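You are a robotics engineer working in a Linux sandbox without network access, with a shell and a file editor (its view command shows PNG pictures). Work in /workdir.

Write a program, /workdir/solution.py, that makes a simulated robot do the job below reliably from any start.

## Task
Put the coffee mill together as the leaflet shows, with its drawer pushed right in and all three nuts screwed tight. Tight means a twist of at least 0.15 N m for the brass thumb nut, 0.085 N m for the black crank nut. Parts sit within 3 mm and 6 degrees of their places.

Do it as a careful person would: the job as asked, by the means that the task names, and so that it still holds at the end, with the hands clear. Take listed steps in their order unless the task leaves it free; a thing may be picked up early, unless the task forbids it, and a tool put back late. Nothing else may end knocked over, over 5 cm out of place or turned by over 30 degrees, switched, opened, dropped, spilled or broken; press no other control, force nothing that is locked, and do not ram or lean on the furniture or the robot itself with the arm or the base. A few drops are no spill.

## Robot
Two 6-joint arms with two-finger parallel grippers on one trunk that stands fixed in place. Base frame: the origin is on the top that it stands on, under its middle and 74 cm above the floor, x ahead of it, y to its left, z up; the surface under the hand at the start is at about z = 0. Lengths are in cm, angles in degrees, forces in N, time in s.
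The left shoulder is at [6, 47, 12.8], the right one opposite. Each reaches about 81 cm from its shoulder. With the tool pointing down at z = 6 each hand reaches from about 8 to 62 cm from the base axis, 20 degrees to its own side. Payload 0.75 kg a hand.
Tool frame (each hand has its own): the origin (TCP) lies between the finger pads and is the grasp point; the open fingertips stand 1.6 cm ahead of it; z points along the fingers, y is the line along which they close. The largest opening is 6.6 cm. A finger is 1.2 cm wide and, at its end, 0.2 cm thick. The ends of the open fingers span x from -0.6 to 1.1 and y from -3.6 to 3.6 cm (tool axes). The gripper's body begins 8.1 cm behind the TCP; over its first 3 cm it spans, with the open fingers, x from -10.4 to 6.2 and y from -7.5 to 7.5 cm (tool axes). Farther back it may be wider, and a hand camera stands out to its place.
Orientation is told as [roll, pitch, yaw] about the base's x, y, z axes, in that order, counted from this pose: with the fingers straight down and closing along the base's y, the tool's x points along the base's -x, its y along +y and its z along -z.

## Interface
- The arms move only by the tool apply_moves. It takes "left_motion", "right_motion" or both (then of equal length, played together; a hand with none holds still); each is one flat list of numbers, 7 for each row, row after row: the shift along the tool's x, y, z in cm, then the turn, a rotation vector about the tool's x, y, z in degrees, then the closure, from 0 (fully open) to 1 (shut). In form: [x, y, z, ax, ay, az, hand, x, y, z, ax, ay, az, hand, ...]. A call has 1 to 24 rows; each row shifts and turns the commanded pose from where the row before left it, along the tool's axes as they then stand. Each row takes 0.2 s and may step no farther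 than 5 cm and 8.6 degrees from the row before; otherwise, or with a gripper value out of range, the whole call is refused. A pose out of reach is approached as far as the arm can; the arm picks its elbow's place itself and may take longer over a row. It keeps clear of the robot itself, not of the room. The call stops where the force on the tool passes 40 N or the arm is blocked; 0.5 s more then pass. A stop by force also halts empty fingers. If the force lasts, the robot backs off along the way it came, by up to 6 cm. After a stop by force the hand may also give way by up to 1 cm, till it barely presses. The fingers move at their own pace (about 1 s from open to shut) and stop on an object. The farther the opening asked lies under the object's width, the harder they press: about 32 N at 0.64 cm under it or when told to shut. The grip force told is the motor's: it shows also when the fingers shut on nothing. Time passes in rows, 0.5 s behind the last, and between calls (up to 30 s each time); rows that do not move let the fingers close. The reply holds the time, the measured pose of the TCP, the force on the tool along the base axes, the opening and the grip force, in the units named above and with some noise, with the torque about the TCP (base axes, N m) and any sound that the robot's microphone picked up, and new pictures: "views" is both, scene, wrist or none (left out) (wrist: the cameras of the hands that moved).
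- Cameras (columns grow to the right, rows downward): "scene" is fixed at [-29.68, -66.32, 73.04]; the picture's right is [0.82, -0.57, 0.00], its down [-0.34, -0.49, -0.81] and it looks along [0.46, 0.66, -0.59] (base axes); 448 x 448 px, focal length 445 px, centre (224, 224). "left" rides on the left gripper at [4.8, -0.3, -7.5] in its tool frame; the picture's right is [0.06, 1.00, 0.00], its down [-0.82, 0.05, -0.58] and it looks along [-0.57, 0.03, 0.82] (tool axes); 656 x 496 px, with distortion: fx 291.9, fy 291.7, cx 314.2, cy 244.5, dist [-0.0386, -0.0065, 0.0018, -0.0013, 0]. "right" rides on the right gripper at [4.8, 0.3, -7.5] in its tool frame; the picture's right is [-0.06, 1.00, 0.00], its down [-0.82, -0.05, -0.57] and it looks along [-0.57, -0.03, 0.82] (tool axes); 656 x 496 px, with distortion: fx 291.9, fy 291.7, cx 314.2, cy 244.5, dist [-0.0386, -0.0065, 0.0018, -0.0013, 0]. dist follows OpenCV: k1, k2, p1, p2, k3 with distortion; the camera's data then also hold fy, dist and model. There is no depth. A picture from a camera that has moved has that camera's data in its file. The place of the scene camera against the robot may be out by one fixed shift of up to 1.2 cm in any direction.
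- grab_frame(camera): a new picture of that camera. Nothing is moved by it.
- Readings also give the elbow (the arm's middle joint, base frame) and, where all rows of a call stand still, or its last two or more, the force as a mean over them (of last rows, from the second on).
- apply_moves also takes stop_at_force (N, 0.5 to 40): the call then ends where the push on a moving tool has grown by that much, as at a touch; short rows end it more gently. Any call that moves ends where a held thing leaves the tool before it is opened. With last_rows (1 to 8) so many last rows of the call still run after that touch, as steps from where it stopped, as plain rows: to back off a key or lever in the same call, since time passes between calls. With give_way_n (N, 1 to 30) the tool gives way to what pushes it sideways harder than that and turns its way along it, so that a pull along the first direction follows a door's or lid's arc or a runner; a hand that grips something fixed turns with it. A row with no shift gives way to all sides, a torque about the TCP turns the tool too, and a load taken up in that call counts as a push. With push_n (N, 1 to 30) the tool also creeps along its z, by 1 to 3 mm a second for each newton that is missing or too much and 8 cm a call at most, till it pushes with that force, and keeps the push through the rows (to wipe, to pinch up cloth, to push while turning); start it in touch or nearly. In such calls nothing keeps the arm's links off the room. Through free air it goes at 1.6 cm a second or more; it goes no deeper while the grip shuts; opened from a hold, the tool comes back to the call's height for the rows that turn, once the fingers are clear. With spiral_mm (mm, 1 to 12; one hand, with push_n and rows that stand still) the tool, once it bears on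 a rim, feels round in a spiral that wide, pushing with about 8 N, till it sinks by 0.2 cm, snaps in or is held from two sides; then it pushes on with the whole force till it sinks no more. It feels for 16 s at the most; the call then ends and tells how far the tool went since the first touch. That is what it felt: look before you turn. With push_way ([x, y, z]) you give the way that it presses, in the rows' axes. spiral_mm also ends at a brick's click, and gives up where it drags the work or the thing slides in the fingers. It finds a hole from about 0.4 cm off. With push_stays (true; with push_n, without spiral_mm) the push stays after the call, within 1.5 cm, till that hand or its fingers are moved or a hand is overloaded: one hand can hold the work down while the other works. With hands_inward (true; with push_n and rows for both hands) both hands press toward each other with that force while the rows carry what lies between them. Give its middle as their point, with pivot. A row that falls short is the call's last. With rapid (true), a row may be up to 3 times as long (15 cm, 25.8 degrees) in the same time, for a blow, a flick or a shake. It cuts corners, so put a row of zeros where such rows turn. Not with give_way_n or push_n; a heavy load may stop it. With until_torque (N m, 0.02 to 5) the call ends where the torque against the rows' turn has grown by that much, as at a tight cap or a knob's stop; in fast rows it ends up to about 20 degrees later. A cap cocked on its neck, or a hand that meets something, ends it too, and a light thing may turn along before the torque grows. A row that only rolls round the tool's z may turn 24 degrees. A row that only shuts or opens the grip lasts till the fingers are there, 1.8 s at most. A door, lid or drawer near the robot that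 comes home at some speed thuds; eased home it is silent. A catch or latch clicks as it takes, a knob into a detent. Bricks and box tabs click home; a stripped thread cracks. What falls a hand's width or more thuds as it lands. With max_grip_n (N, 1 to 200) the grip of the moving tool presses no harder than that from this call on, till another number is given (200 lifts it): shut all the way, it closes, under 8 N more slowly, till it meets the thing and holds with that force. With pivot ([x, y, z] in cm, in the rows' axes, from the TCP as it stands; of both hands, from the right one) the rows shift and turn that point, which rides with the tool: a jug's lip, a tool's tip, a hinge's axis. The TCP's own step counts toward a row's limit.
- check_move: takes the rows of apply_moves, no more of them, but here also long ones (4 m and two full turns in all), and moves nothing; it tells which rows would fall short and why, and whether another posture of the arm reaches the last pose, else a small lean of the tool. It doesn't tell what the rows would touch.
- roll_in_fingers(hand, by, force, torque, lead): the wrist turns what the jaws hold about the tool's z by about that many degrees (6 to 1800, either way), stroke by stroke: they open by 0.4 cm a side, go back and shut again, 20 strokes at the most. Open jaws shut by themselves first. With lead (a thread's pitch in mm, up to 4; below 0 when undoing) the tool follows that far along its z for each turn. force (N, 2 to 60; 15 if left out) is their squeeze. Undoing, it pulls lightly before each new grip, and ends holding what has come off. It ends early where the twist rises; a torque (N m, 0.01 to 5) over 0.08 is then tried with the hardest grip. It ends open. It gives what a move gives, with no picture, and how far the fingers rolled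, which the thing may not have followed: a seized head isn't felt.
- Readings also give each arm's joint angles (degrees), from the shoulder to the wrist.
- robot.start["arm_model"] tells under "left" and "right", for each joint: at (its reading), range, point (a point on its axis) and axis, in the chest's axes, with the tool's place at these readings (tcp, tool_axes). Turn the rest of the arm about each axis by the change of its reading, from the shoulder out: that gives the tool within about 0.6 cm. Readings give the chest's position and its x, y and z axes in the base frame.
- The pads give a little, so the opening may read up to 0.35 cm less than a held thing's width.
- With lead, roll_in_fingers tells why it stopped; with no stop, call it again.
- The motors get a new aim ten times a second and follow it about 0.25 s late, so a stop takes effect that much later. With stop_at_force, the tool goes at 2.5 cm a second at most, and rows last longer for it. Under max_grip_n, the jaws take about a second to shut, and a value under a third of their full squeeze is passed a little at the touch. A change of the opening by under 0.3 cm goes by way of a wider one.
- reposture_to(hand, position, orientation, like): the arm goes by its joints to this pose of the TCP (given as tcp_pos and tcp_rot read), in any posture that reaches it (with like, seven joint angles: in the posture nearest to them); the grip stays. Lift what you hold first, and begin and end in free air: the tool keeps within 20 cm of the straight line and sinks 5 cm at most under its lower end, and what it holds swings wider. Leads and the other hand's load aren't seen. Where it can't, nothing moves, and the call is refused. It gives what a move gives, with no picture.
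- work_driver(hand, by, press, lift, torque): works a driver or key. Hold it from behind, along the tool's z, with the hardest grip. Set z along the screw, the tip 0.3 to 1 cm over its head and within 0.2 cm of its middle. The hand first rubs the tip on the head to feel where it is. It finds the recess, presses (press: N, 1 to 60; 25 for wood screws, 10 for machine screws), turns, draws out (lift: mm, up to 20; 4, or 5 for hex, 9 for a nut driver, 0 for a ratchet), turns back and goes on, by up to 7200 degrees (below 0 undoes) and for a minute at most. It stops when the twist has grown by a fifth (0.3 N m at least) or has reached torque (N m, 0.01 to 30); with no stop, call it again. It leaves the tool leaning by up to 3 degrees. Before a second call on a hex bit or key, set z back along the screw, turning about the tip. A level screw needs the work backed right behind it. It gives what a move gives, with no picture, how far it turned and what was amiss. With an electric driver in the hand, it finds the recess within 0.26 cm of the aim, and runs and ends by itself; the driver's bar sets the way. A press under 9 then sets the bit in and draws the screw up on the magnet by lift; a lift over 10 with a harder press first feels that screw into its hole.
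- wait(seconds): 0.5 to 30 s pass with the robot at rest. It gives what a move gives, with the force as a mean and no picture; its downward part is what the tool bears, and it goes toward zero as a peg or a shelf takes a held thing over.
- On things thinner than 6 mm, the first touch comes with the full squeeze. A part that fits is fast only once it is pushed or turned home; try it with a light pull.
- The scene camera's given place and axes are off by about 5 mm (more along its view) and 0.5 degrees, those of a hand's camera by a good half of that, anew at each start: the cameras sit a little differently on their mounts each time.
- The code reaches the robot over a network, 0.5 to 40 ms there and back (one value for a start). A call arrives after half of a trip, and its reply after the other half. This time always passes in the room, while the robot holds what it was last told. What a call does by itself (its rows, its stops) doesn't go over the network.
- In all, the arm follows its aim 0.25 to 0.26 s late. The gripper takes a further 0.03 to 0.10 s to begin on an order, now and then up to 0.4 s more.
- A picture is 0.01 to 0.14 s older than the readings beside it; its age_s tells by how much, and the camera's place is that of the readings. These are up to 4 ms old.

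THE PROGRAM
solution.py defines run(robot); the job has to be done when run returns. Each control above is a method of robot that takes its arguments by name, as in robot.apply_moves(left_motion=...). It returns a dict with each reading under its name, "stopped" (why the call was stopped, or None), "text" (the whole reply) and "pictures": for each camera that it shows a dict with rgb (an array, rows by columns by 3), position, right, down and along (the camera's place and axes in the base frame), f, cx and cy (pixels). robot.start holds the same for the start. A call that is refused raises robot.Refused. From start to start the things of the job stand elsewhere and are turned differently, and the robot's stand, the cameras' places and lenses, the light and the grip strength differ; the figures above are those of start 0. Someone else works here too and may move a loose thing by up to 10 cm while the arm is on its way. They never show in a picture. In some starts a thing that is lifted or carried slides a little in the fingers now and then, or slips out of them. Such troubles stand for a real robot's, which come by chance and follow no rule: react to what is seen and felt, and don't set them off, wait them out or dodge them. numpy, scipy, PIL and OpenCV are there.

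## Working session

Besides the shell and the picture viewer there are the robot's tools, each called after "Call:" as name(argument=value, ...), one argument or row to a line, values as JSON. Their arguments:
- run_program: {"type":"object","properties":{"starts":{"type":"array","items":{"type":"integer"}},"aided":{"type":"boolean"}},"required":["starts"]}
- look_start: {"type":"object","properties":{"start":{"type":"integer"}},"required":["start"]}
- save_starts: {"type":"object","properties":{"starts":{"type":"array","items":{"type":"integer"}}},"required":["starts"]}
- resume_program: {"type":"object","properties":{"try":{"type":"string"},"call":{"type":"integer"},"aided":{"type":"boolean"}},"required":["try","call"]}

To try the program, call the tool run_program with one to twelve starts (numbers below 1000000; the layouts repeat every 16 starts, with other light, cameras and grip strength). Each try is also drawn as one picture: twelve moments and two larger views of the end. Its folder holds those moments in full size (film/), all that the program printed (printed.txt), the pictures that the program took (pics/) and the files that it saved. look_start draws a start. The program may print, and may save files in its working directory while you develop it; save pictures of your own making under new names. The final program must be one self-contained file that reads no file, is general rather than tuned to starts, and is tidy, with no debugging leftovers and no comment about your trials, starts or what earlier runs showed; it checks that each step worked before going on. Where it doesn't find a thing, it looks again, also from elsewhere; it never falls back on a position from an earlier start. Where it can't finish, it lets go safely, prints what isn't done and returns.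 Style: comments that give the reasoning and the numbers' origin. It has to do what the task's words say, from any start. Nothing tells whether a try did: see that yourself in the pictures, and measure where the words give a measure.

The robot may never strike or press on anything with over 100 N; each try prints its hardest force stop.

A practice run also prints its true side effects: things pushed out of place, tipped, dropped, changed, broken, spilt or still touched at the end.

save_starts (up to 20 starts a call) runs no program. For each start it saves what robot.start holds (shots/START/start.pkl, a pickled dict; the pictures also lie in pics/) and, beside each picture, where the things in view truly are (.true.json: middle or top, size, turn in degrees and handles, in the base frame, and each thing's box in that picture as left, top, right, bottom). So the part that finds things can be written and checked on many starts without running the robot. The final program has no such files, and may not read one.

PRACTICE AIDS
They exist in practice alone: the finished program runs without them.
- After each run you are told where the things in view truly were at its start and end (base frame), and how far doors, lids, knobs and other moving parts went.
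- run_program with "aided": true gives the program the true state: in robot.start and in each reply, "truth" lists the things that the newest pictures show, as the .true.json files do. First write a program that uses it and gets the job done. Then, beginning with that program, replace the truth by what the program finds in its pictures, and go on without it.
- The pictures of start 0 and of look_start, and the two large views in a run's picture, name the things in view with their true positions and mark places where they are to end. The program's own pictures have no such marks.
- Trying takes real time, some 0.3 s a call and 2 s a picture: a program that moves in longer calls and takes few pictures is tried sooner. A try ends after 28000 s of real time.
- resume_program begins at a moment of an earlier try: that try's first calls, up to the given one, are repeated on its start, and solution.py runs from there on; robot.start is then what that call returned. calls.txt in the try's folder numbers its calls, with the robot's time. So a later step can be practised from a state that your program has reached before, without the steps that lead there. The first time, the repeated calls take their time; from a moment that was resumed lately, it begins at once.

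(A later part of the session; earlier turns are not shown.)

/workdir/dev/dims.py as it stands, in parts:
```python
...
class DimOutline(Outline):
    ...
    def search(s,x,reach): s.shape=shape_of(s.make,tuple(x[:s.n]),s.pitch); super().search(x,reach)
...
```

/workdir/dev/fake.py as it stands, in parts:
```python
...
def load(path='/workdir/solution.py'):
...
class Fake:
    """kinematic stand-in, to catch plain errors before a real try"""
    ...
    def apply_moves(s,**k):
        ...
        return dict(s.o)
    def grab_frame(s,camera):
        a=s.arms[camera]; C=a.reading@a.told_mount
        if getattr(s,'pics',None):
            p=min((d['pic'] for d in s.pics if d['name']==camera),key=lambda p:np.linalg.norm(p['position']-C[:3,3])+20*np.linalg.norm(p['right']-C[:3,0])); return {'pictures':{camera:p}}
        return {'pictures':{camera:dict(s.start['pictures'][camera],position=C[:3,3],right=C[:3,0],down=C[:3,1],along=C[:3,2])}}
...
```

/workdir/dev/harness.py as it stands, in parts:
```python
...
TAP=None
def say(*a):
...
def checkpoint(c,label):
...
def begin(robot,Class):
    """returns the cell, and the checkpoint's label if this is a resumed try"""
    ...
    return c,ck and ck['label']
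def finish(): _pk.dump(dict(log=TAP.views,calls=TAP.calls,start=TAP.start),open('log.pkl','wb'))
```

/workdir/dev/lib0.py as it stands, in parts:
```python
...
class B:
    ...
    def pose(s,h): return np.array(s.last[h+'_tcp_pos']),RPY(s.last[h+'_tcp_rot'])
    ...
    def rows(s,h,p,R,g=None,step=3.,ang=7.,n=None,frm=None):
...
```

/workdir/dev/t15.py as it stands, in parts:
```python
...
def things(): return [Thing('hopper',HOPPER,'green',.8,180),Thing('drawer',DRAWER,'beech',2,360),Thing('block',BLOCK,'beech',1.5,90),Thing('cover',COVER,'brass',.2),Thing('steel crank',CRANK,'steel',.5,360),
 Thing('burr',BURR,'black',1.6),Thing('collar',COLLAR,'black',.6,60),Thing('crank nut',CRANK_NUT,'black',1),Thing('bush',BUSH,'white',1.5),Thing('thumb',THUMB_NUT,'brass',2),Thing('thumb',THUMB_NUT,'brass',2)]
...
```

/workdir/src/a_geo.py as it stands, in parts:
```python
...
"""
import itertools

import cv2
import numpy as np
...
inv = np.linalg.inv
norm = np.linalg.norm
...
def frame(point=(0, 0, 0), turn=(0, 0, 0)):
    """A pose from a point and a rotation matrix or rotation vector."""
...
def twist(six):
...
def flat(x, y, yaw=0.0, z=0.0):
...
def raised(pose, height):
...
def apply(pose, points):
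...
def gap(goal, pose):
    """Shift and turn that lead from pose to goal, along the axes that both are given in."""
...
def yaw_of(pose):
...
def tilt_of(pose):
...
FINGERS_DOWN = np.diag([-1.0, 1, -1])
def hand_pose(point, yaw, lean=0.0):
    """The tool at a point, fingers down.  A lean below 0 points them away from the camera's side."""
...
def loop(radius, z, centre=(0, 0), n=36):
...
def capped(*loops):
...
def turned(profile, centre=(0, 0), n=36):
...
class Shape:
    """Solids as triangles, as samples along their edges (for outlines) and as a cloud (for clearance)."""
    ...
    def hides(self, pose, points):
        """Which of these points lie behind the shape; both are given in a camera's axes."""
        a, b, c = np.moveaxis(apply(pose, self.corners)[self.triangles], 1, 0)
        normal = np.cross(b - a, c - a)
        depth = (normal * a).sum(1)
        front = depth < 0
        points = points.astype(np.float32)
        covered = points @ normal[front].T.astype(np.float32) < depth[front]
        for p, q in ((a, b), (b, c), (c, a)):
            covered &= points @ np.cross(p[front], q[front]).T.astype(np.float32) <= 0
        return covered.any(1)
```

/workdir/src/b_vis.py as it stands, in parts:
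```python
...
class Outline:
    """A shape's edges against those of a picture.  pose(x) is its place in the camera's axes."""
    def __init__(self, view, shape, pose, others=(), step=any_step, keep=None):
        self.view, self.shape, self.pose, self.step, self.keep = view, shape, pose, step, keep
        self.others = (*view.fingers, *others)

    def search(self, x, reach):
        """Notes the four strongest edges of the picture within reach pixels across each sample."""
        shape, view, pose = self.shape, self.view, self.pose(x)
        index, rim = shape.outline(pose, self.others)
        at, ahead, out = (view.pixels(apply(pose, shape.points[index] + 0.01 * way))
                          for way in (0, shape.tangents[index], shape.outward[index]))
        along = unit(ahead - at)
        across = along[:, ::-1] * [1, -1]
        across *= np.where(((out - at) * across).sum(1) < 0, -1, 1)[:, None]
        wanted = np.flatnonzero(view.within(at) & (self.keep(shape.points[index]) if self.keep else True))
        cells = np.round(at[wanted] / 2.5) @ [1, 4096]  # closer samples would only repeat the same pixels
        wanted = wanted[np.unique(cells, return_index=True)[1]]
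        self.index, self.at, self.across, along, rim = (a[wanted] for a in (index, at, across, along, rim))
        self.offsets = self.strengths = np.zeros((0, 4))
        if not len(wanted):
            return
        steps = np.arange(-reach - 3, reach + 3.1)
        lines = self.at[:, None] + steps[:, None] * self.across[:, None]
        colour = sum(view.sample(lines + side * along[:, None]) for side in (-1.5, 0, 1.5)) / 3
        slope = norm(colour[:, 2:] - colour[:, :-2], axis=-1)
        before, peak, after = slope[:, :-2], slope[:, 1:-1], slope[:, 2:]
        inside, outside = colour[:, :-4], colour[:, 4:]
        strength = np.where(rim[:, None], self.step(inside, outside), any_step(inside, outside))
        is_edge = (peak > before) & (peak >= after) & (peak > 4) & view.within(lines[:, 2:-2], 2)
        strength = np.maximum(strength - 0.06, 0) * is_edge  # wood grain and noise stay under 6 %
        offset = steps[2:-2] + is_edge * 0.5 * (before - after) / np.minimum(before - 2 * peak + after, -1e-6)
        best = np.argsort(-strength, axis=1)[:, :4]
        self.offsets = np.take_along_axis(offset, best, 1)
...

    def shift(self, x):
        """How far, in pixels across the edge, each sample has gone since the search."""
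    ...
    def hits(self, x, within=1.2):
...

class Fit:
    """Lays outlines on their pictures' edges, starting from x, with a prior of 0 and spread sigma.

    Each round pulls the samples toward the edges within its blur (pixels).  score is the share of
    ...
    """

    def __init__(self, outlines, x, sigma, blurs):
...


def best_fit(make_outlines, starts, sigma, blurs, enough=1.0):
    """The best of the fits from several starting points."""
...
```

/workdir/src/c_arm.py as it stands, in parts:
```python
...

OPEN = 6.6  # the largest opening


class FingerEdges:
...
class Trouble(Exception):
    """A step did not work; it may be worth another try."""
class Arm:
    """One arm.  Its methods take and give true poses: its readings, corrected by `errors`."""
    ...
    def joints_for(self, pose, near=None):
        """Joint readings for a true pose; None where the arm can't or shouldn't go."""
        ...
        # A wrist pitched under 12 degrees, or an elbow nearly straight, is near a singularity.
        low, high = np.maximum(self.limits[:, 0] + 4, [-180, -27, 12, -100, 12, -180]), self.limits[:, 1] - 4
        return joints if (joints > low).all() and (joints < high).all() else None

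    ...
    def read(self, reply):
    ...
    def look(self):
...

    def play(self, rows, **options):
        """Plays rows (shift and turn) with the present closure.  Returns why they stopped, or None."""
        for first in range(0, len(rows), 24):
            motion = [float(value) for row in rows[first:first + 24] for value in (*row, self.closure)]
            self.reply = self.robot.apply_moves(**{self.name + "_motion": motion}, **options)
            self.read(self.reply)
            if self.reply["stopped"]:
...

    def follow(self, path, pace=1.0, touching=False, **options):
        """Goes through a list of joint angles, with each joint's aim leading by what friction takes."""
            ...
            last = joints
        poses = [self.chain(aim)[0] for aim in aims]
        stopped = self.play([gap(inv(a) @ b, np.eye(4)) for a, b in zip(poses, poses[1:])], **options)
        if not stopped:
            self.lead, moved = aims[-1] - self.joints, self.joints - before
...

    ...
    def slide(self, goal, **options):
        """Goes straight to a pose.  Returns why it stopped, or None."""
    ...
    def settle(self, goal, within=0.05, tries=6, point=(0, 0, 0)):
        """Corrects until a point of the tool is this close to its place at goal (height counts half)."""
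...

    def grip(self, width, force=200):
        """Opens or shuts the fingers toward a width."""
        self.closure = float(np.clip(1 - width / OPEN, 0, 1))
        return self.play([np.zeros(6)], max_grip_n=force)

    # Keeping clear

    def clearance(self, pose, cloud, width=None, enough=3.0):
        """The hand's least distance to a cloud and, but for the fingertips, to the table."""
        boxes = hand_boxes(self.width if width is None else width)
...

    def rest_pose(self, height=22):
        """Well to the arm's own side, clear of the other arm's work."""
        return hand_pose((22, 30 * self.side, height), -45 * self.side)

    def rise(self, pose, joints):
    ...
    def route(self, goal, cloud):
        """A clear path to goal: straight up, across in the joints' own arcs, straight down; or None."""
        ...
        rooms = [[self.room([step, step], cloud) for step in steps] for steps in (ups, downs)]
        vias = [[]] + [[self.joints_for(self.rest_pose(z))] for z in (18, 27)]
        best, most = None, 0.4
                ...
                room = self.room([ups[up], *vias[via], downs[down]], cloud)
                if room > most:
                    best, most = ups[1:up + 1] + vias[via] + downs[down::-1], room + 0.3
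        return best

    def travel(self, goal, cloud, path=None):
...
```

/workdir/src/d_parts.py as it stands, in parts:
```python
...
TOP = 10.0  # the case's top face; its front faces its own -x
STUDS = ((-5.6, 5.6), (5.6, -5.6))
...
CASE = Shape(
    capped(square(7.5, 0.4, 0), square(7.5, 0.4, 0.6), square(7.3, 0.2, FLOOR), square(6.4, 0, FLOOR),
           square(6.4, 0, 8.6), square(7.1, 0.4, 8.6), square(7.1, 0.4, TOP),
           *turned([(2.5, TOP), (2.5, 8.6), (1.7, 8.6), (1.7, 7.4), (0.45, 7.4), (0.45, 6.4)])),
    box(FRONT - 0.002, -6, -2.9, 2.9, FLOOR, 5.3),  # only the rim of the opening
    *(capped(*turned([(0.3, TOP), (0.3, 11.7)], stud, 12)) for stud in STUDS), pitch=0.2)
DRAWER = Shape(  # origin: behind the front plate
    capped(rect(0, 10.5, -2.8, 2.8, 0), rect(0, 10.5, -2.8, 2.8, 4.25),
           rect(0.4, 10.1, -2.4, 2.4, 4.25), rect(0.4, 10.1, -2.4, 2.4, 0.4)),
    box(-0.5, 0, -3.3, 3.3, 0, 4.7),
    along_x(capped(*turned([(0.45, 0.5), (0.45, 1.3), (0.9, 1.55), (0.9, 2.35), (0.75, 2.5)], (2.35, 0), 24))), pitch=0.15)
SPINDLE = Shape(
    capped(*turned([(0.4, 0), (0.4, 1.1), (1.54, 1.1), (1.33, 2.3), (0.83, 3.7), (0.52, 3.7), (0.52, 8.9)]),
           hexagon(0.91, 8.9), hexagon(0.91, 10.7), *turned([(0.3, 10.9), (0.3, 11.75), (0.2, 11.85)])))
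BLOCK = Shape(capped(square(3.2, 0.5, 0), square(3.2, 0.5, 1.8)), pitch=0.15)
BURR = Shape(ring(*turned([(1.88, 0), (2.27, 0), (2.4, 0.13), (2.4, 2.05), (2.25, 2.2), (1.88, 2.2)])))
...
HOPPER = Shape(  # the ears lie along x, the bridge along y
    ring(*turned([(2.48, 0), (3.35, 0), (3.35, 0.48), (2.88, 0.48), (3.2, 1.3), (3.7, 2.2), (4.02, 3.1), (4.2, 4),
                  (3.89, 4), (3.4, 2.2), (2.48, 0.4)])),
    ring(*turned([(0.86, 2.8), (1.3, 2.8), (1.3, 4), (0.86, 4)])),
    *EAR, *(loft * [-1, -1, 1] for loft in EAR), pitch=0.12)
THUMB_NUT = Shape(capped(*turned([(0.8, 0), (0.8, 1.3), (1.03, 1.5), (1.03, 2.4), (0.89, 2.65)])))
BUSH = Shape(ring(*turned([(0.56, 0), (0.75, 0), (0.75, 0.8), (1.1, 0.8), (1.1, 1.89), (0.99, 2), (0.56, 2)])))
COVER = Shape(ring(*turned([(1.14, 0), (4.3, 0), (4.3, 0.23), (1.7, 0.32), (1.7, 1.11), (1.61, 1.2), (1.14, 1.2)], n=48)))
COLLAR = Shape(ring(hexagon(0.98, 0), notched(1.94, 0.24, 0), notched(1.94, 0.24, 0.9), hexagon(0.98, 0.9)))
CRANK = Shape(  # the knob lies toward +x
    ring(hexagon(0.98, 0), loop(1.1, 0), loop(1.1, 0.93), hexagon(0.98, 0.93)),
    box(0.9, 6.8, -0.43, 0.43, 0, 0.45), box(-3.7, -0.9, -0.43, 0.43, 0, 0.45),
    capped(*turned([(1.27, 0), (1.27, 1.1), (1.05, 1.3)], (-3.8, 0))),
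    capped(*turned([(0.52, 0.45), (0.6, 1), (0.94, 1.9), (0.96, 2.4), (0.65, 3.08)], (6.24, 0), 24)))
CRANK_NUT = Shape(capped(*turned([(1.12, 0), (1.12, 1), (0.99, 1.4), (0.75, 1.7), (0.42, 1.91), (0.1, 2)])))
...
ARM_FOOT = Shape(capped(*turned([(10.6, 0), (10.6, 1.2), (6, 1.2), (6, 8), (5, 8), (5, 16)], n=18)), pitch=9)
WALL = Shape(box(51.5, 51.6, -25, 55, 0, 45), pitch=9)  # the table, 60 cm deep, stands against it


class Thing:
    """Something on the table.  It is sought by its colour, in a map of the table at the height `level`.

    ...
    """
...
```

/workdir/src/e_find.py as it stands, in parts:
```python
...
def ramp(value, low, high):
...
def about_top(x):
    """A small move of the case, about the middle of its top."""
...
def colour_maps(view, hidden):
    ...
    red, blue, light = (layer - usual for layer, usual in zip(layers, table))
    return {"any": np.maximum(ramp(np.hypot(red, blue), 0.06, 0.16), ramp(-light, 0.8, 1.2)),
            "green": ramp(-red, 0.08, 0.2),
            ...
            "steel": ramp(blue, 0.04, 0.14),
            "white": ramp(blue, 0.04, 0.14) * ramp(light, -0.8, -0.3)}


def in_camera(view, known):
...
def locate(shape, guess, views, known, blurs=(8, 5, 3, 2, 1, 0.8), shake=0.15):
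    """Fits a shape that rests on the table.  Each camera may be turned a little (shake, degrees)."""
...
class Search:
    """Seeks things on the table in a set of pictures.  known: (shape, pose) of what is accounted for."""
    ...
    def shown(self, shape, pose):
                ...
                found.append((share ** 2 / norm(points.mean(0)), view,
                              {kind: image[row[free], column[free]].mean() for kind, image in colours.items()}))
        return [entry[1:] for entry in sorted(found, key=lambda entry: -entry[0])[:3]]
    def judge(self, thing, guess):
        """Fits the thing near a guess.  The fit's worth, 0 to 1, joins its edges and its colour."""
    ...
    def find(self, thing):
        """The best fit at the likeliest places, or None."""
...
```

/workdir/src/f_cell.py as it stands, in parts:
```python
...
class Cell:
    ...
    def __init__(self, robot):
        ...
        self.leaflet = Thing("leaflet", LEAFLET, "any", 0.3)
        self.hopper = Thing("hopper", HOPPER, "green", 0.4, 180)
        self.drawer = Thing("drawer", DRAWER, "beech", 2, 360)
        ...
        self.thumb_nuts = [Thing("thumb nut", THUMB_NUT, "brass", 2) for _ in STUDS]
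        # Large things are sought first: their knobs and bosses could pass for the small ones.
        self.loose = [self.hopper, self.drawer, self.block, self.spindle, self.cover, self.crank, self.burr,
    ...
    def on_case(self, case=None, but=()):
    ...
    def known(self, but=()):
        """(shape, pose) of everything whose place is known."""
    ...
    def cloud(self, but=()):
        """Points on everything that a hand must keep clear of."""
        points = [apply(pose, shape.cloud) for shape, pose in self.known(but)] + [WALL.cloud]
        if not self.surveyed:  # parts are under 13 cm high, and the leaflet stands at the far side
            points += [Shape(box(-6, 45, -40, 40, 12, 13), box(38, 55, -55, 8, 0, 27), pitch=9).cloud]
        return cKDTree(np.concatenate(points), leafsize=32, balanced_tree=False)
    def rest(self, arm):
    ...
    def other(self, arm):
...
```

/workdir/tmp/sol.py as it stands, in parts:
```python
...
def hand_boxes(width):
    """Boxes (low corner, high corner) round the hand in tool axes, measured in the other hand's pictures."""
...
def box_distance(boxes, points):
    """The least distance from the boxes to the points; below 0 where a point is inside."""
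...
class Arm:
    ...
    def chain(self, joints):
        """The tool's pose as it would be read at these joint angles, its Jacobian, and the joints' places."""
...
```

```bash
cd /workdir; cat > dev/t22.py <<'E'
from lg import *
import re
O=pickle.load(open('/workdir/runs/012_start8/chk.pkl','rb')); r=fake.Fake(S,8); rows=[]
for name,Q,o in O:
    a=r.arms[name]; first=int(re.search(r'row (\d+)',o['text']).group(1)) if 'short' in o['text'] else 25
    for k,bad in ([(first,1),(first-1,0)] if first<25 else [(24,0)]):
        T,_,pl=a.chain(Q[k]); B=hand_boxes(6.6); axis=apply(inv(T),np.linspace([*a.hinges[0,:2],0],[*a.hinges[0,:2],13],14))
        d=[box_distance(B[i],axis) for i in([0,1,4,5],[2,3,6,7],[8],[9],[10],[11])]
        rows.append([bad,*d,T[2,3],Q[k][0]*a.side,Q[k][1],Q[k][2],Q[k][5]])
R=np.array(rows); print('tips fingers rail links housing wrist | z base sh el roll')
for b in(1,0):
    M=R[R[:,0]==b]; M=M[np.argsort(M[:,1:7].min(1)*(-1 if b else 1))][:18]; print('bad' if b else 'good'); print(M[:,1:].round(1))
E
python dev/t22.py
```

```text
tips fingers rail links housing wrist | z base sh el roll
bad
[[  10.3   10.3   13.6   10.8   19.    14.5    6.7  -23.7  -15.1  143.8    9. ]
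 [  13.2   10.8   10.2   11.3   17.6   12.6    3.4 -110.3  -22.   152.3  -51.3]
 [  11.5    9.9   10.8   12.7   18.3   14.3    3.7  -47.4   -7.9  146.1  -29.4]
 [  12.4   10.     9.7    9.7   16.9   11.4    3.8  -40.3  -25.3  153.9  -44.5]
 [  13.1   10.4    9.5   12.8   12.3   12.7    4.  -108.9  -23.4  151.9 -120.5]
 [  12.7    9.9    9.4   11.8   10.3   11.7    3.3   98.7  -23.7  154.  -128.7]
 [  11.2    9.4   10.    10.8   17.5   12.5    2.4  -55.4  -14.8  151.1  -34. ]
 [  10.8    9.2   10.8   11.9   18.1   14.1    6.5 -134.1  -15.2  144.7  -28.1]
 [  11.7    9.8    9.2   13.1   13.7   13.4    4.8   62.8  -14.6  149.  -142.5]
 [  20.6   14.4   13.3   14.     9.2   12.     3.4   82.6  -21.2  159.    93.3]
 [  10.3    9.2   11.6   12.2   18.5   14.7    7.4 -107.4  -14.2  142.6  -25.3]
 [  10.8    9.1    9.9   12.3   17.2   13.9    7.1   67.1  -18.   145.6  -34. ]
 [  10.2    9.1   12.    12.5   18.6   15.1    8.7   73.9  -16.3  141.4  -25.1]
 [  12.3    9.5    8.9   11.6   10.5   11.5    3.6  -85.1  -24.9  154.2  126.1]
 [  12.5   10.1    8.8   12.8   13.2   12.7    4.    63.5  -24.1  152.5 -111.3]
 [  11.7    9.8    8.7   12.7   15.8   12.7    2.1   25.6  -16.5  153.1   50.6]
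 [  12.8   10.2    8.7   13.2   15.    12.9    3.3  -72.6  -22.5  154.8  101.4]
 [  10.1    8.6   11.3   11.8   18.    14.4    9.2  -27.8  -22.2  143.1   27.3]]
good
[[  14.5   12.3   12.8   11.9    5.5   12.1    3.5  113.   -24.5  154.1  160.4]
 [  19.5   15.3   15.1   14.     6.4   13.6    2.9  -35.7  -23.4  156.5  160.8]
 [  11.9   10.5   12.4   11.4    6.9   12.7    6.1  -60.5  -24.2  148.8 -169.3]
 [   9.6    7.8   10.    12.4   16.7   14.1   10.    -4.4  -25.3  144.    35.9]
 [   9.5    8.    11.1   13.6   14.9   15.2   11.3  -55.7  -23.6  141.6 -145.7]
 [  10.     9.2   11.2    8.    16.9   11.7    6.2  -62.3  -26.3  150.2  -13.7]
 [  10.5    9.8   11.7    8.    17.3   11.6    3.6 -102.7  -20.4  152.5    8.4]
 [  17.6   13.1   12.6   13.2    8.4   12.9    3.3  -55.6  -23.6  155.5 -129.5]
 [  10.1    8.6   12.    13.3   13.5   15.     9.9  -64.3  -20.9  141.3  154.5]
 [  11.3    9.4    8.7   12.4   16.    13.     5.8  -53.   -23.5  149.5   51.1]
 [  10.2    8.7   12.6   13.8   14.2   15.6   11.5 -141.9  -25.   140.   153. ]
 [  12.2   10.     8.8   12.4   16.    12.8    5.4  -85.3  -26.8  151.1  -68.5]
 [  12.4   10.3    8.8   13.3   14.    13.1    5.    15.6  -19.8  153.  -130.5]
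 [  12.1   10.3   11.9   12.3    8.8   13.2    4.9   70.5  -18.5  147.6  156.5]
 [  11.5    9.6    8.8   13.1   14.1   13.6    7.5  106.1  -21.6  148.2  135.5]
 [  12.1   10.2    8.9   13.3   14.1   13.4    5.5  106.4  -24.   150.1  121.2]
 [  11.9   10.     8.9   13.1   15.9   13.4    5.9   16.   -18.6  149.2   41.9]
 [  20.3   15.9   15.9   15.3    9.    15.3    5.5  -43.5  -24.3  150.7  148.1]]
```

```bash
cd /workdir; python - <<'E'
def sub(f,a,b):
    s=open(f).read(); assert s.count(a)==1,(f,a,s.count(a)); open(f,'w').write(s.replace(a,b))
A,B,C,D,E,F=['src/'+n for n in('a_geo.py','b_vis.py','c_arm.py','d_parts.py','e_find.py','f_cell.py')]
sub(A,'import itertools\n','import itertools\nfrom collections import namedtuple\n')
s=open(A).read(); i=s.index('        a, b, c = np.moveaxis(apply(pose, self.corners)[self.triangles], 1, 0)')
s=s[:i]+'''        corners, hidden = apply(pose, self.corners), np.zeros(len(points), bool)
        # Only points within the shape's bounds in the picture need the test against each triangle.
        rays, span = (p[:, :2] / np.maximum(p[:, 2:], 1e-3) for p in (points, corners))
        near = np.flatnonzero(((rays > span.min(0)) & (rays < span.max(0))).all(1) & (points[:, 2] > corners[:, 2].min()))
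        if len(near):
            a, b, c = np.moveaxis(corners[self.triangles], 1, 0)
            normal = np.cross(b - a, c - a)
            depth = (normal * a).sum(1)
            front = depth < 0
            points = points[near].astype(np.float32)
            covered = points @ normal[front].T.astype(np.float32) < depth[front].astype(np.float32)
            for p, q in ((a, b), (b, c), (c, a)):
                covered &= points @ np.cross(p[front], q[front]).T.astype(np.float32) <= 0
            hidden[near] = covered.any(1)
        return hidden


'''
open(A,'w').write(s)
sub(B,'''        self.others = (*view.fingers, *others)
''','''        self.others, self.drawn = (*view.fingers, *others), None
''')
sub(B,'''        index, rim = shape.outline(pose, self.others)
''','''        if self.drawn is None or norm(gap(pose, self.drawn) / [1, 1, 1, 10, 10, 10]) > 0.1:
            self.drawn, self.visible = pose, shape.outline(pose, self.others)
        index, rim = self.visible
''')
sub(B,'''

class Fit:''','''
    def match(self, x):
        """How much edge lies right on the outline, per sample; finer than a count of hits."""
        self.search(x, 3)
        return (self.strengths * np.exp(-2 * self.offsets ** 2)).max(1).sum() / (len(self.index) + 5)


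class Fit:''')
sub(C,'''[-180, -27, 12''','''[-180, -28, 12''')
sub(C,'''        poses = [self.chain(aim)[0] for aim in aims]
        stopped = self.play([gap(inv(a) @ b, np.eye(4)) for a, b in zip(poses, poses[1:])], **options)
''','''        stopped = self.play(self.rows(aims + aims[-1:]), **options)  # the last row lets the arm come to rest
''')
sub(C,'''    def play(self, rows, **options):
        """Plays rows (shift and turn) with the present closure.  Returns why they stopped, or None."""
        for first in range(0, len(rows), 24):
            motion = [float(value) for row in rows[first:first + 24] for value in (*row, self.closure)]
            self.reply = self.robot.apply_moves(**{self.name + "_motion": motion}, **options)
''','''    def rows(self, path):
        """The steps (shift and turn) from each of a list of joint angles to the next."""
        poses = [self.chain(joints)[0] for joints in path]
        return [gap(inv(a) @ b, np.eye(4)) for a, b in zip(poses, poses[1:])]

    def motion(self, rows):
        return {self.name + "_motion": [float(value) for row in rows for value in (*row, self.closure)]}

    def allows(self, path):
        """Asks the robot whether it would follow a path; near its own body it would swerve."""
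        path = np.array([self.joints, *path])
        along = np.r_[0, np.cumsum(np.abs(np.diff(path, axis=0)).max(1) + 1e-6)]
        even = np.column_stack([np.interp(np.linspace(0, along[-1], 25), along, joint) for joint in path.T])
        return "short" not in self.robot.check_move(**self.motion(self.rows(even)))["text"]

    def play(self, rows, **options):
        """Plays rows with the present closure.  Returns why they stopped, or None."""
        for first in range(0, len(rows), 24):
            self.reply = self.robot.apply_moves(**self.motion(rows[first:first + 24]), **options)
''')
sub(C,'''        self.closure = float(np.clip(1 - width / OPEN, 0, 1))
        return self.play([np.zeros(6)], max_grip_n=force)
''','''        self.closure = float(np.clip(1 - width / OPEN, 0, 1))
        return self.play([np.zeros(6)])

    def relax(self):
        """Takes the aim back to where the arm is, so that it no longer presses."""
        self.follow([self.joints], touching=True)
''')
sub(C,'def grip(self, width, force=200)','def grip(self, width)')
sub(C,'''    def rest_pose(self, height=22):
        """Well to the arm's own side, clear of the other arm's work."""
        return hand_pose((22, 30 * self.side, height), -45 * self.side)
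''','''    def rest_pose(self):
        """Well to the arm's own side, clear of the other arm's work."""
        return hand_pose((30, 41 * self.side, 21), -14 * self.side)
''')
sub(C,'''[[self.joints_for(self.rest_pose(z))] for z in (18, 27)]''','''[[self.joints_for(hand_pose((23, 27 * self.side, z), -50 * self.side))] for z in (18, 27)]''')
sub(C,'''                if room > most:
                    best, most = ups[1:up + 1] + vias[via] + downs[down::-1], room + 0.3
''','''                path = ups[1:up + 1] + vias[via] + downs[down::-1]
                if room > most and self.allows(path):
                    best, most = path, room + 0.3
''')
sub(D,'''WALL = Shape''','''KEEP_OUT = Shape(capped(*turned([(9.6, 0), (9.6, 15)])), pitch=9)  # what the robot keeps clear round each foot
WALL = Shape''')
s=open(D).read(); i=s.index('class Thing:')
s=s[:i]+'''# How a part is held: its width there, the place of the fingertips in the part's axes, the hand's yaws
# against it, and how far toward the camera the part lies on the pads (0.35: their middle; 0: the roll axis).
Grip = namedtuple("Grip", "width point yaws ahead", defaults=(range(-180, 180, 15), 0.35))


class Thing:
    """Something on the table.  It is sought by its colour, in a map of the table at the height `level`.

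    period is the least turn after which it looks the same; 0 for round things.
    """

    def __init__(self, name, shape, colour=None, level=0.0, period=0, grip=None):
        self.name, self.shape, self.colour, self.level, self.period = name, shape, colour, level, period
        self.grip = grip
        self.pose = None  # on the table; None while unknown, held or mounted

    def hold(self, yaw, lean=0):
        """The tool's pose in the part's axes."""
        return hand_pose(self.grip.point, yaw, lean) @ frame((-self.grip.ahead, 0, -FINGERTIP))

    def alike(self, pose):
        """The poses in which it looks the same as in this one."""
        return [pose @ flat(0, 0, yaw) for yaw in range(0, 360, self.period or 15)]


'''
open(D,'w').write(s)
sub(C,'OPEN = 6.6  # the largest opening\n','OPEN = 6.6  # the largest opening\nFINGERTIP = 1.58  # ahead of the TCP\n')
s=open(F).read(); i=s.index('        self.hopper = Thing'); j=s.index('        # Large things')
s=s[:i]+'''        self.hopper = Thing("hopper", HOPPER, "green", 0.4, 180, Grip(2.6, (0, 0, 3), (90, -90, 75, 105, -75, -105)))
        self.drawer = Thing("drawer", DRAWER, "beech", 2, 360, Grip(5.6, (2.2, 0, 2.3), (0,)))
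        self.block = Thing("spindle block", BLOCK, "beech", 1.5, 90)
        self.spindle = Thing("spindle", SPINDLE, "steel", 1, 60, Grip(1.04, (0, 0, 5.9)))
        self.cover = Thing("cover", COVER, "brass", 0.2, 0, Grip(3.4, (0, 0, 0.5)))
        self.crank = Thing("crank", CRANK, "steel", 0.4, 360, Grip(2.2, (0, 0, 0.25), (0, 180, 15, -15, 165, -165)))
        self.burr = Thing("ring burr", BURR, "black", 2.1, 0, Grip(4.8, (0, 0, 1.5)))
        self.collar = Thing("collar", COLLAR, "black", 0.6, 60, Grip(3.7, (0, 0, 0.2), range(-165, 180, 30)))
        self.crank_nut = Thing("crank nut", CRANK_NUT, "black", 1, 0, Grip(2.24, (0, 0, 0.25), ahead=0.1))
        self.bush = Thing("bush", BUSH, "white", 1.7, 0, Grip(2.2, (0, 0, 1.05)))
        self.thumb_nuts = [Thing("thumb nut", THUMB_NUT, "brass", 2, 0, Grip(2.06, (0, 0, 1.1), ahead=0)) for _ in STUDS]
'''+s[j:]
s=s.replace(''' + [WALL.cloud]
''',''' + [WALL.cloud]
        points += [apply(flat(*arm.hinges[0, :2]), KEEP_OUT.cloud) for arm in self.arms]
''')
open(F,'w').write(s)
sub(E,'''    return {"any": np.maximum(ramp(np.hypot(red, blue), 0.06, 0.16), ramp(-light, 0.8, 1.2)),''','''    maps = {"any": np.maximum(ramp(np.hypot(red, blue), 0.06, 0.16), ramp(-light, 0.8, 1.2)),''')
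sub(E,'''ramp(light, -0.8, -0.3)}
''','''ramp(light, -0.8, -0.3)}
    return {kind: image.astype(np.float16) for kind, image in maps.items()}
''')
sub(E,'''column[free]].mean() for''','''column[free]].mean(dtype=float) for''')
s=open('dev/fake.py').read().replace("    def grab_frame","    def check_move(s,**k): return {'text':'every row is in reach'}\n    def grab_frame"); open('dev/fake.py','w').write(s)
E
cat > src/g_hand.py <<'E'
# ---------------------------------------------------------------------------------- taking and placing

class Handling(Cell):
    """Picks parts off the table and brings them somewhere."""

    def ease(self, arm, pose, width, cloud):
        """How well a pose suits an arm: its room, less a little for a wound-up wrist.  None if it won't do."""
        joints = arm.joints_for(pose)
        if joints is None or arm.joints_for(raised(pose, 3.5), joints) is None:
            return None
        room = arm.clearance(pose, cloud, width, enough=1.5)
        return room - abs(joints[5]) / 150 if room > 0.25 else None

    def best_goal(self, arm, thing, hold, goals, cloud):
        """(ease, goal) for the goal that is easiest to reach with the thing held so; None if none will do."""
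        eases = [(self.ease(arm, raised(goal @ hold, 1.5), thing.grip.width + 1, cloud), goal) for goal in goals]
        return max((entry for entry in eases if entry[0] is not None), key=lambda entry: entry[0], default=None)

    def grasps(self, thing, goals, leans):
        """Yields (arm, hold) that suit both the thing's place and a goal: upright first, the nearer arm first."""
        cloud = self.cloud(but=[thing])
        for arm in sorted(self.arms, key=lambda arm: norm(arm.hinges[0] - thing.pose[:3, 3])):
            for lean in leans:
                holds = [thing.hold(yaw, lean) for yaw in thing.grip.yaws]
                eases = [self.ease(arm, thing.pose @ hold, thing.grip.width + 1.6, cloud) for hold in holds]
                ranked = []
                for ease, k in sorted(((ease, k) for k, ease in enumerate(eases) if ease is not None), reverse=True)[:5]:
                    there = self.best_goal(arm, thing, holds[k], goals, cloud)
                    if there:
                        ranked.append((ease + there[0], k))
                yield from ((arm, holds[k]) for _, k in sorted(ranked, reverse=True))

    def spot(self, arm, thing):
        """Looks at a thing from where the hand is.  Returns how far it is from where it was thought to be."""
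        view, before = arm.look(), thing.pose
        search = Search([view], self.known(but=[thing]))
        fit = search.judge(thing, before)
        if not fit or fit.worth < 0.5:
            fit = max(filter(None, (fit, search.find(thing))), key=lambda fit: fit.worth, default=None)
        if not fit or fit.worth < 0.4:
            thing.pose = None
            return np.inf
        thing.pose = fit.pose
        if thing is self.collar:  # its notches repeat every 30 degrees, the hole in it every 60
            thing.pose = max((locate(COLLAR, fit.pose @ flat(0, 0, yaw), [view], [], (3, 2, 1, 0.8)) for yaw in (-10, 0, 10)),
                             key=lambda fit: fit.score).pose
        return norm((thing.pose - before)[:2, 3])

    def seek(self, thing):
        """Looks the table over for a thing that is not where it was."""
        raise Trouble(f"the {thing.name} is nowhere to be seen")

    def reach_for(self, thing, goals, leans):
        """Brings an open hand over the thing.  Returns (arm, hold), or None if no grasp suits."""
        cloud = self.cloud()
        for arm, hold in self.grasps(thing, goals, leans):
            self.rest(self.other(arm))
            hover = raised(thing.pose @ hold, thing.shape.bounds[1, 2] - thing.grip.point[2] + 2)
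            if thing is self.spindle:  # open fingers pass down along its shaft
                hover = raised(thing.pose @ hold, 3.5)
            arm.closure = 0.0
            path = arm.route(hover, cloud)
            if path:
                arm.travel(hover, cloud, path)
                return arm, hold
        return None

    def take(self, thing, goals, leans=(0, -12, 12, -24, 24, -35, 35)):
        """Picks a thing up so that it can be brought to one of the goals.  Returns the arm that holds it."""
        for _ in range(6):
            if thing.pose is None:
                self.seek(thing)
            reached = self.reach_for(thing, goals, leans)
            if not reached:
                raise Trouble(f"no hand can get at the {thing.name}")
            arm, hold = reached
            height, before = (arm.tool - thing.pose @ hold)[2, 3], thing.pose
            if self.spot(arm, thing) > 1:
                continue
            if thing.period in (30, 60):  # keep the hand's heading, to within the part's own pattern
                hold = flat(0, 0, 30 * np.round(yaw_of(inv(thing.pose) @ before) / 30)) @ hold
            arm.settle(raised(thing.pose @ hold, height), 0.25, 3)
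            arm.closure = max(0.0, 1 - (thing.grip.width + 1.8) / OPEN)
            stopped = arm.slide(raised(thing.pose @ hold, 0.3), pace=0.4)
            if stopped or self.spot(arm, thing) > 0.6:
                arm.slide(raised(arm.tool, height))
                continue
            arm.settle(thing.pose @ hold, 0.07, 4, point=(0, 0, FINGERTIP))
            arm.grip(0)
            arm.held, arm.grasp = thing, inv(arm.tool) @ thing.pose
            arm.grasp[1, 3] -= apply(arm.grasp, thing.grip.point)[1]  # the jaws draw it to their middle
            if abs(arm.width - thing.grip.width) > 0.5:
                self.let_go(arm, height)
                continue
            thing.pose = None
            arm.slide(raised(arm.tool, 2.5), pace=0.3)
            self.check_load(arm, arm.look())
            return arm
        raise Trouble(f"the {thing.name} could not be picked up")

    def check_load(self, arm, view):
        """Finds how the held part lies in the fingers now."""
        thing = arm.held
        if arm.width < thing.grip.width - 0.6:
            arm.held = None
            raise Trouble(f"the {thing.name} has left the fingers")
        middle = frame((thing.grip.ahead, 0, FINGERTIP - 0.4))

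        def grasp(x):
            return middle @ twist(x) @ inv(middle) @ arm.grasp

        def fitted(sigma, blurs, starts):
            return best_fit(lambda: [Outline(view, thing.shape, lambda x: inv(arm.mount) @ grasp(x))], starts, sigma, blurs, 0.75)

        fit = fitted([0.1, 0.05, 0.05, 0.5, 1, 2], (3, 2, 1.5, 1, 0.8), [np.zeros(6)])
        if fit.score < 0.7:  # it can slide along the pads and turn about the line between them
            slips = [np.array([x, 0, z, 0, tip, 0]) for x, z, tip in
                     ((0, 0, 0), (0, 0.3, 0), (0.3, 0, 0), (-0.3, 0, 0), (0, 0, 10), (0, 0, -10))]
            wide = fitted([0.4, 0.05, 0.4, 1, 12, 6], (9, 6, 4, 2, 1, 0.8), slips)
            fit = wide if wide.score > fit.score + 0.08 else fit
        arm.grasp = grasp(fit.x)
        return fit

    def let_go(self, arm, rise):
        """Opens the fingers a little, lifts them off the part, and opens them fully."""
        arm.relax()
        arm.grip(max(arm.width, arm.held.grip.width) + 1.2)
        arm.held = None
        arm.slide(raised(arm.tool, rise), pace=0.4)
        arm.grip(OPEN)

    def sink(self, arm, goal, down_to, step=0.35):
        """Lowers the tool to a height over goal.  False if something holds it up.

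        The arm gives about 2.5 N for each millimetre that it trails, and lands within about one.
        """
        height = (arm.tool - goal)[2, 3]
        for aim in np.linspace(height, down_to, 1 + max(1, int(np.ceil((height - down_to) / step))))[1:]:
            stopped = arm.slide(raised(goal, aim), touching=True, pace=0.3)
            if stopped or (arm.tool - goal)[2, 3] > aim + 0.2:
                return False
        return True


E
cat > src/h_mill.py <<'E'
# --------------------------------------------------------------------------------------- the assembly

class Assembly(Handling):
    """The leaflet's steps."""

    def sight(self, arm, but=()):
        """Looks at the mill.  Returns the picture and the case's pose as this arm has it here."""
        view = arm.look()
        if arm.held:
            self.check_load(arm, view)
        base = inv(view.pose) @ self.case.pose
        parts = {self.case: np.eye(4), **self.mounted}
        load = [(arm.held.shape, inv(arm.mount) @ arm.grasp)] if arm.held else []

        def outline(part):
            others = [(other.shape, base @ pose) for other, pose in parts.items() if other is not part]
            return Outline(view, part.shape, lambda x: base @ about_top(x) @ parts[part], others + load,
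                           wood_inside if part is self.case else any_step)

        large = [part for part in (self.case, self.hopper, self.cover) if part in parts and part not in but]
        fit = best_fit(lambda: [outline(part) for part in large], 0.6 * np.vstack([np.zeros(6), np.eye(6)[:2], -np.eye(6)[:2]]),
                       [0.5, 0.5, 0.15, 0.4, 0.4, 1.5], (9, 6, 4, 2, 1, 0.8), enough=0.65)
        if fit.score < 0.45:
            raise Trouble("the mill is not where it was")
        case = self.case.pose @ about_top(fit.x)
        self.case.pose = flat(*apply(case, (0, 0, TOP))[:2], yaw_of(case))
        return view, case

    def inspect(self, view, case, part, sigma, centre=0.0):
        """Fits a mounted part, which may have shifted, and turned about a height on its axis."""
        base, pivot = inv(view.pose) @ case, frame((0, 0, centre))
        others = [(CASE, base)] + [(shape, inv(view.pose) @ pose) for shape, pose in self.on_case(case, but=[part])]

        def placed(x):
            return self.mounted[part] @ pivot @ twist(x) @ inv(pivot)

        fit = Fit([Outline(view, part.shape, lambda x: base @ placed(x), others)], np.zeros(6), sigma, (5, 3, 2, 1, 0.8))
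        fit.pose = placed(fit.x)
        return fit

    def line_up(self, arm, seat, height):
        """Brings the held part over its seat (in the case's axes).  Returns the tool's pose for that seat."""
        for _ in range(3):
            _, case = self.sight(arm)
            goal = case @ seat @ inv(arm.grasp)
            off = gap(raised(goal, height), arm.tool)
            arm.settle(raised(goal, height), point=arm.grasp[:3, 3])
            if norm(off[:2]) < 0.25 and norm(off[3:]) < 1.5:
                break
        return goal

    def feel(self, arm, goal, down_to):
        """Circles the held part on the rim that it bears on, ever wider, till it sinks in."""
        rim = (arm.tool - goal)[2, 3]
        for radius in (0.06, 0.12, 0.19):
            circle = [frame((*point[:2], rim - 0.22)) @ goal for point in loop(radius, 0, n=10)]
            arm.follow([arm.joints_for(pose, arm.joints) for pose in circle + circle[:1]], touching=True)
            if (arm.tool - goal)[2, 3] < rim - 0.13 and self.sink(arm, goal, down_to):
                return True
        return False

    def enter(self, arm, seat, gate, turns=(0,)):
        """Takes the held part past a height over its seat at which a close fit begins."""
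        for turn in itertools.islice(itertools.cycle(turns), 4):
            goal = self.line_up(arm, seat @ flat(0, 0, turn), gate + 0.3)
            if self.sink(arm, goal, gate - 0.4) or self.feel(arm, goal, gate - 0.4):
                return goal
            arm.slide(raised(goal, gate + 0.4))
        raise Trouble(f"the {arm.held.name} does not go in")

    def bring(self, part, seats, height, **how):
        """Takes a part and carries it to a height over the handiest of its seats.  Returns arm and seat."""
        goals = [self.case.pose @ seat for seat in seats]
        arm = self.take(part, goals, **how)
        cloud = self.cloud()
        best = self.best_goal(arm, part, inv(arm.grasp), goals, cloud)
        if not best:
            raise Trouble(f"the {part.name} lies wrong in the fingers")
        arm.travel(raised(best[1] @ inv(arm.grasp), height), cloud)
        return arm, inv(self.case.pose) @ best[1]

    def mount(self, part, seat, clear, gates, turns=(0,)):
        """Lowers a part onto its seat.  Above the height `clear` it touches nothing; gates: see enter."""
        arm, seat = self.bring(part, part.alike(seat), clear + 1.2)
        if self.spindle in self.mounted:  # first over the spindle's tip, wherever that leans
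            tip = apply(self.mounted[self.spindle], SPINDLE.bounds[1] * [0, 0, 1])
            lean = frame((*(tip - seat[:3, 3])[:2], 0))
        else:
            lean = np.eye(4)
        goal = self.line_up(arm, lean @ seat, clear + 0.5)
        for gate in gates:
            if not self.sink(arm, goal, gate + 0.5, 0.9):
                raise Trouble(f"the {part.name} is caught above its seat")
            goal = self.enter(arm, seat, gate, turns)
        self.sink(arm, goal, 0.2, 0.6)
        self.sink(arm, goal, -0.4, 0.3)
        left = (arm.tool - goal)[2, 3]
        self.mounted[part] = seat
        self.let_go(arm, 3.5)
        view, case = self.sight(arm, but=[part])
        fit = self.inspect(view, case, part, [0.04, 0.04, 0.2, 2, 2, 2])
        if part is self.spindle or self.spindle in self.mounted:
            self.mounted[self.spindle] = self.inspect(view, case, self.spindle, [0.02, 0.02, 0.03, 2, 2, 3]).pose
        return left, fit

    def screw_on(self, nut, seat, gate, torque):
        arm, seat = self.bring(nut, nut.alike(seat), gate + 1.5, leans=(0,))
        goal = self.line_up(arm, seat, gate + 0.4)
        self.sink(arm, goal, 0, 0.25)
        for _ in range(5):
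            reply = self.robot.roll_in_fingers(hand=arm.name, by=1800, force=15, torque=torque, lead=1.0)
            arm.read(reply)
            say((arm.tool - goal)[:3, 3], reply["text"].splitlines()[-3:])
            if "torque" in str(reply["stopped"]) or "twist" in str(reply["stopped"]):
                break
        self.mounted[nut] = seat
        arm.closure = 1 - arm.width / OPEN
        self.let_go(arm, 3.5)
        view, case = self.sight(arm)
        return self.inspect(view, case, nut, [0.04, 0.04, 0.4, 1, 1, 2])

    def steps(self):
        def seat(z, yaw=-90):
            return flat(0, 0, yaw, z)

        return [("survey", self.survey),
                ("spindle", lambda: self.mount(self.spindle, seat(6.4), 3.6, [1.1])),
                ("ring burr", lambda: self.mount(self.burr, seat(8.6), 9.7, [1.4])),
                ("hopper", lambda: self.mount(self.hopper, seat(TOP, -45), 8.3, [1.7])),
                ("first thumb nut", lambda: self.screw_on(self.thumb_nuts[0], flat(*STUDS[0], 0, 10.42), 1.3, 0.25)),
                ("second thumb nut", lambda: self.screw_on(self.thumb_nuts[1], flat(*STUDS[1], 0, 10.42), 1.3, 0.25)),
                ("bush", lambda: self.mount(self.bush, seat(13.2), 5.1, [4.1, 0.8])),
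                ("cover", lambda: self.mount(self.cover, seat(14), 4.3, [1.2])),
                ("collar", lambda: self.mount(self.collar, seat(15.25), 3, [2], (0, 30))),
                ("crank", lambda: self.mount(self.crank, seat(16.15), 2.1, [1.1])),
                ("crank nut", lambda: self.screw_on(self.crank_nut, seat(17.08), 1.2, 0.14))]


E
cat > dev/main.py <<'E'
_fit=Fit.__init__
def _fit2(s,outlines,x,sigma,blurs):
    _fit(s,outlines,x,sigma,blurs)
    if TAP and getattr(outlines[0].view,'n',0) and TAP.tag!='survey':
        TAP.fits.append([(o.view.n,NAMES.get(id(o.shape),'?'),s.score,(o.at+o.across*o.shift(s.x)[:,None]).astype(np.float16),o.hits(s.x),s.x) for o in outlines])
Fit.__init__=_fit2
NAMES={id(v):k for k,v in list(globals().items()) if isinstance(v,Shape)}
def _show(r):
    if isinstance(r,Fit): return 'fit %.2f/%d%s %s'%(r.score,r.count,' w%.2f'%r.worth if hasattr(r,'worth') else '',r.x[:6])
    if isinstance(r,np.ndarray) and r.shape==(4,4): return '(%.2f %.2f %.2f y%.1f t%.1f)'%(*r[:3,3],yaw_of(r if r[2,2]>0 else r@frame(turn=FINGERS_DOWN)),min(tilt_of(r),180-tilt_of(r)))
    if isinstance(r,(Arm,Thing)): return r.name
    if isinstance(r,(tuple,list)): return ' '.join(_show(x) for x in r[:6])
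    if isinstance(r,float): return '%.2f'%r
    return '' if isinstance(r,(View,cKDTree)) else str(r)[:60]
def watch(C,name,extra=None,args=True):
    if not hasattr(C,name): return
    f=getattr(C,name)
    def g(s,*a,**k):
        r=f(s,*a,**k); say(name,_show(a) if args else '','->',_show(r),*(extra(s,r,*a,**k) if extra else ())); return r
    setattr(C,name,g)
def _true(name):
    t=[t for t in TAP.last.get('truth') or TAP.truth.values() if name.split()[-1] in t['name'] and name.split()[0] in t['name'] and (name!='hopper' or 'iron' in t['name']) and (name!='crank' or 'steel' in t['name']) and (name!='spindle' or 'steel' in t['name'])]
    return ['TRUE %s y%d t%d z%s'%(x['centre'][:2],x['yaw'],x['tilt'],x['foot_top_z'][0]) for x in t]
watch(Search,'judge',lambda s,r,t,g:() if TAP.tag=='survey' else ()) if 0 else None
watch(Handling,'spot',lambda s,r,a,t:(_show(t.pose),'%.2f'%TAP.fits[-1][0][2] if TAP.fits else '',*_true(t.name)))
watch(Handling,'reach_for',args=False)
watch(Handling,'check_load',lambda s,r,a,v:('w%.2f'%a.width,'grasp',a.grasp[:3,3],*_true(a.held.name)),args=False)
watch(Handling,'sink',lambda s,r,a,g,*x:('at',gap(a.tool,g),'F',a.force.round()),args=True)
watch(Assembly,'sight',lambda s,r,a,**k:('%.2f'%TAP.fits[-1][0][2],*_true('case')),args=False)
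watch(Assembly,'feel',lambda s,r,a,g,*x:('at',gap(a.tool,g)),args=False)
watch(Assembly,'inspect',lambda s,r,v,c,p,*x:(p.name,_show(r.pose),*_true(p.name)),args=False)
_settle=Arm.settle
def _settle2(a,goal,*x,**k):
    n=TAP.n; r=_settle(a,goal,*x,**k); say('settle',r,TAP.n-n,gap(a.tool,goal)); return r
Arm.settle=_settle2
def run(robot):
    cfg=_js.load(open('/workdir/tmp/dev.json')); c,label=begin(robot,Assembly); TAP.fits=[]; t0=_tm.process_time()
    steps=c.steps(); names=[n for n,_ in steps]
    try:
        for name,f in steps[names.index(label)+1 if label else 0:]:
            if name in cfg.get('skip',()): continue
            TAP.tag=name; r=f(); say('DONE',name,_show(r),'cpu %.0f'%(_tm.process_time()-t0)); print(name,'%.0f'%TAP.t,end='; '); checkpoint(c,name)
            if name==cfg.get('until'): break
    except Exception as e:
        say(_tb.format_exc()); print('FAILED',TAP.tag,repr(e)[:150])
    finally: finish()
E
sed -i "s/calls=TAP.calls,start=TAP.start)/calls=TAP.calls,start=TAP.start,fits=getattr(TAP,'fits',[]))/" dev/harness.py
cat > dev/mk.sh <<'E'
#!/bin/sh
# usage: mk.sh 'json config' [checkpoint]
cd /workdir; cat src/[a-z]_*.py dev/harness.py dev/main.py > solution.py; echo "$1" > tmp/dev.json; [ -n "$2" ] && echo /workdir/runs/$2 > tmp/resume.txt; python -m pyflakes solution.py 2>/dev/null | head; python -m py_compile solution.py
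E
chmod +x dev/mk.sh; dev/mk.sh '{}'; python -m pyflakes --version
```

```text
python3.13: No module named pyflakes
```

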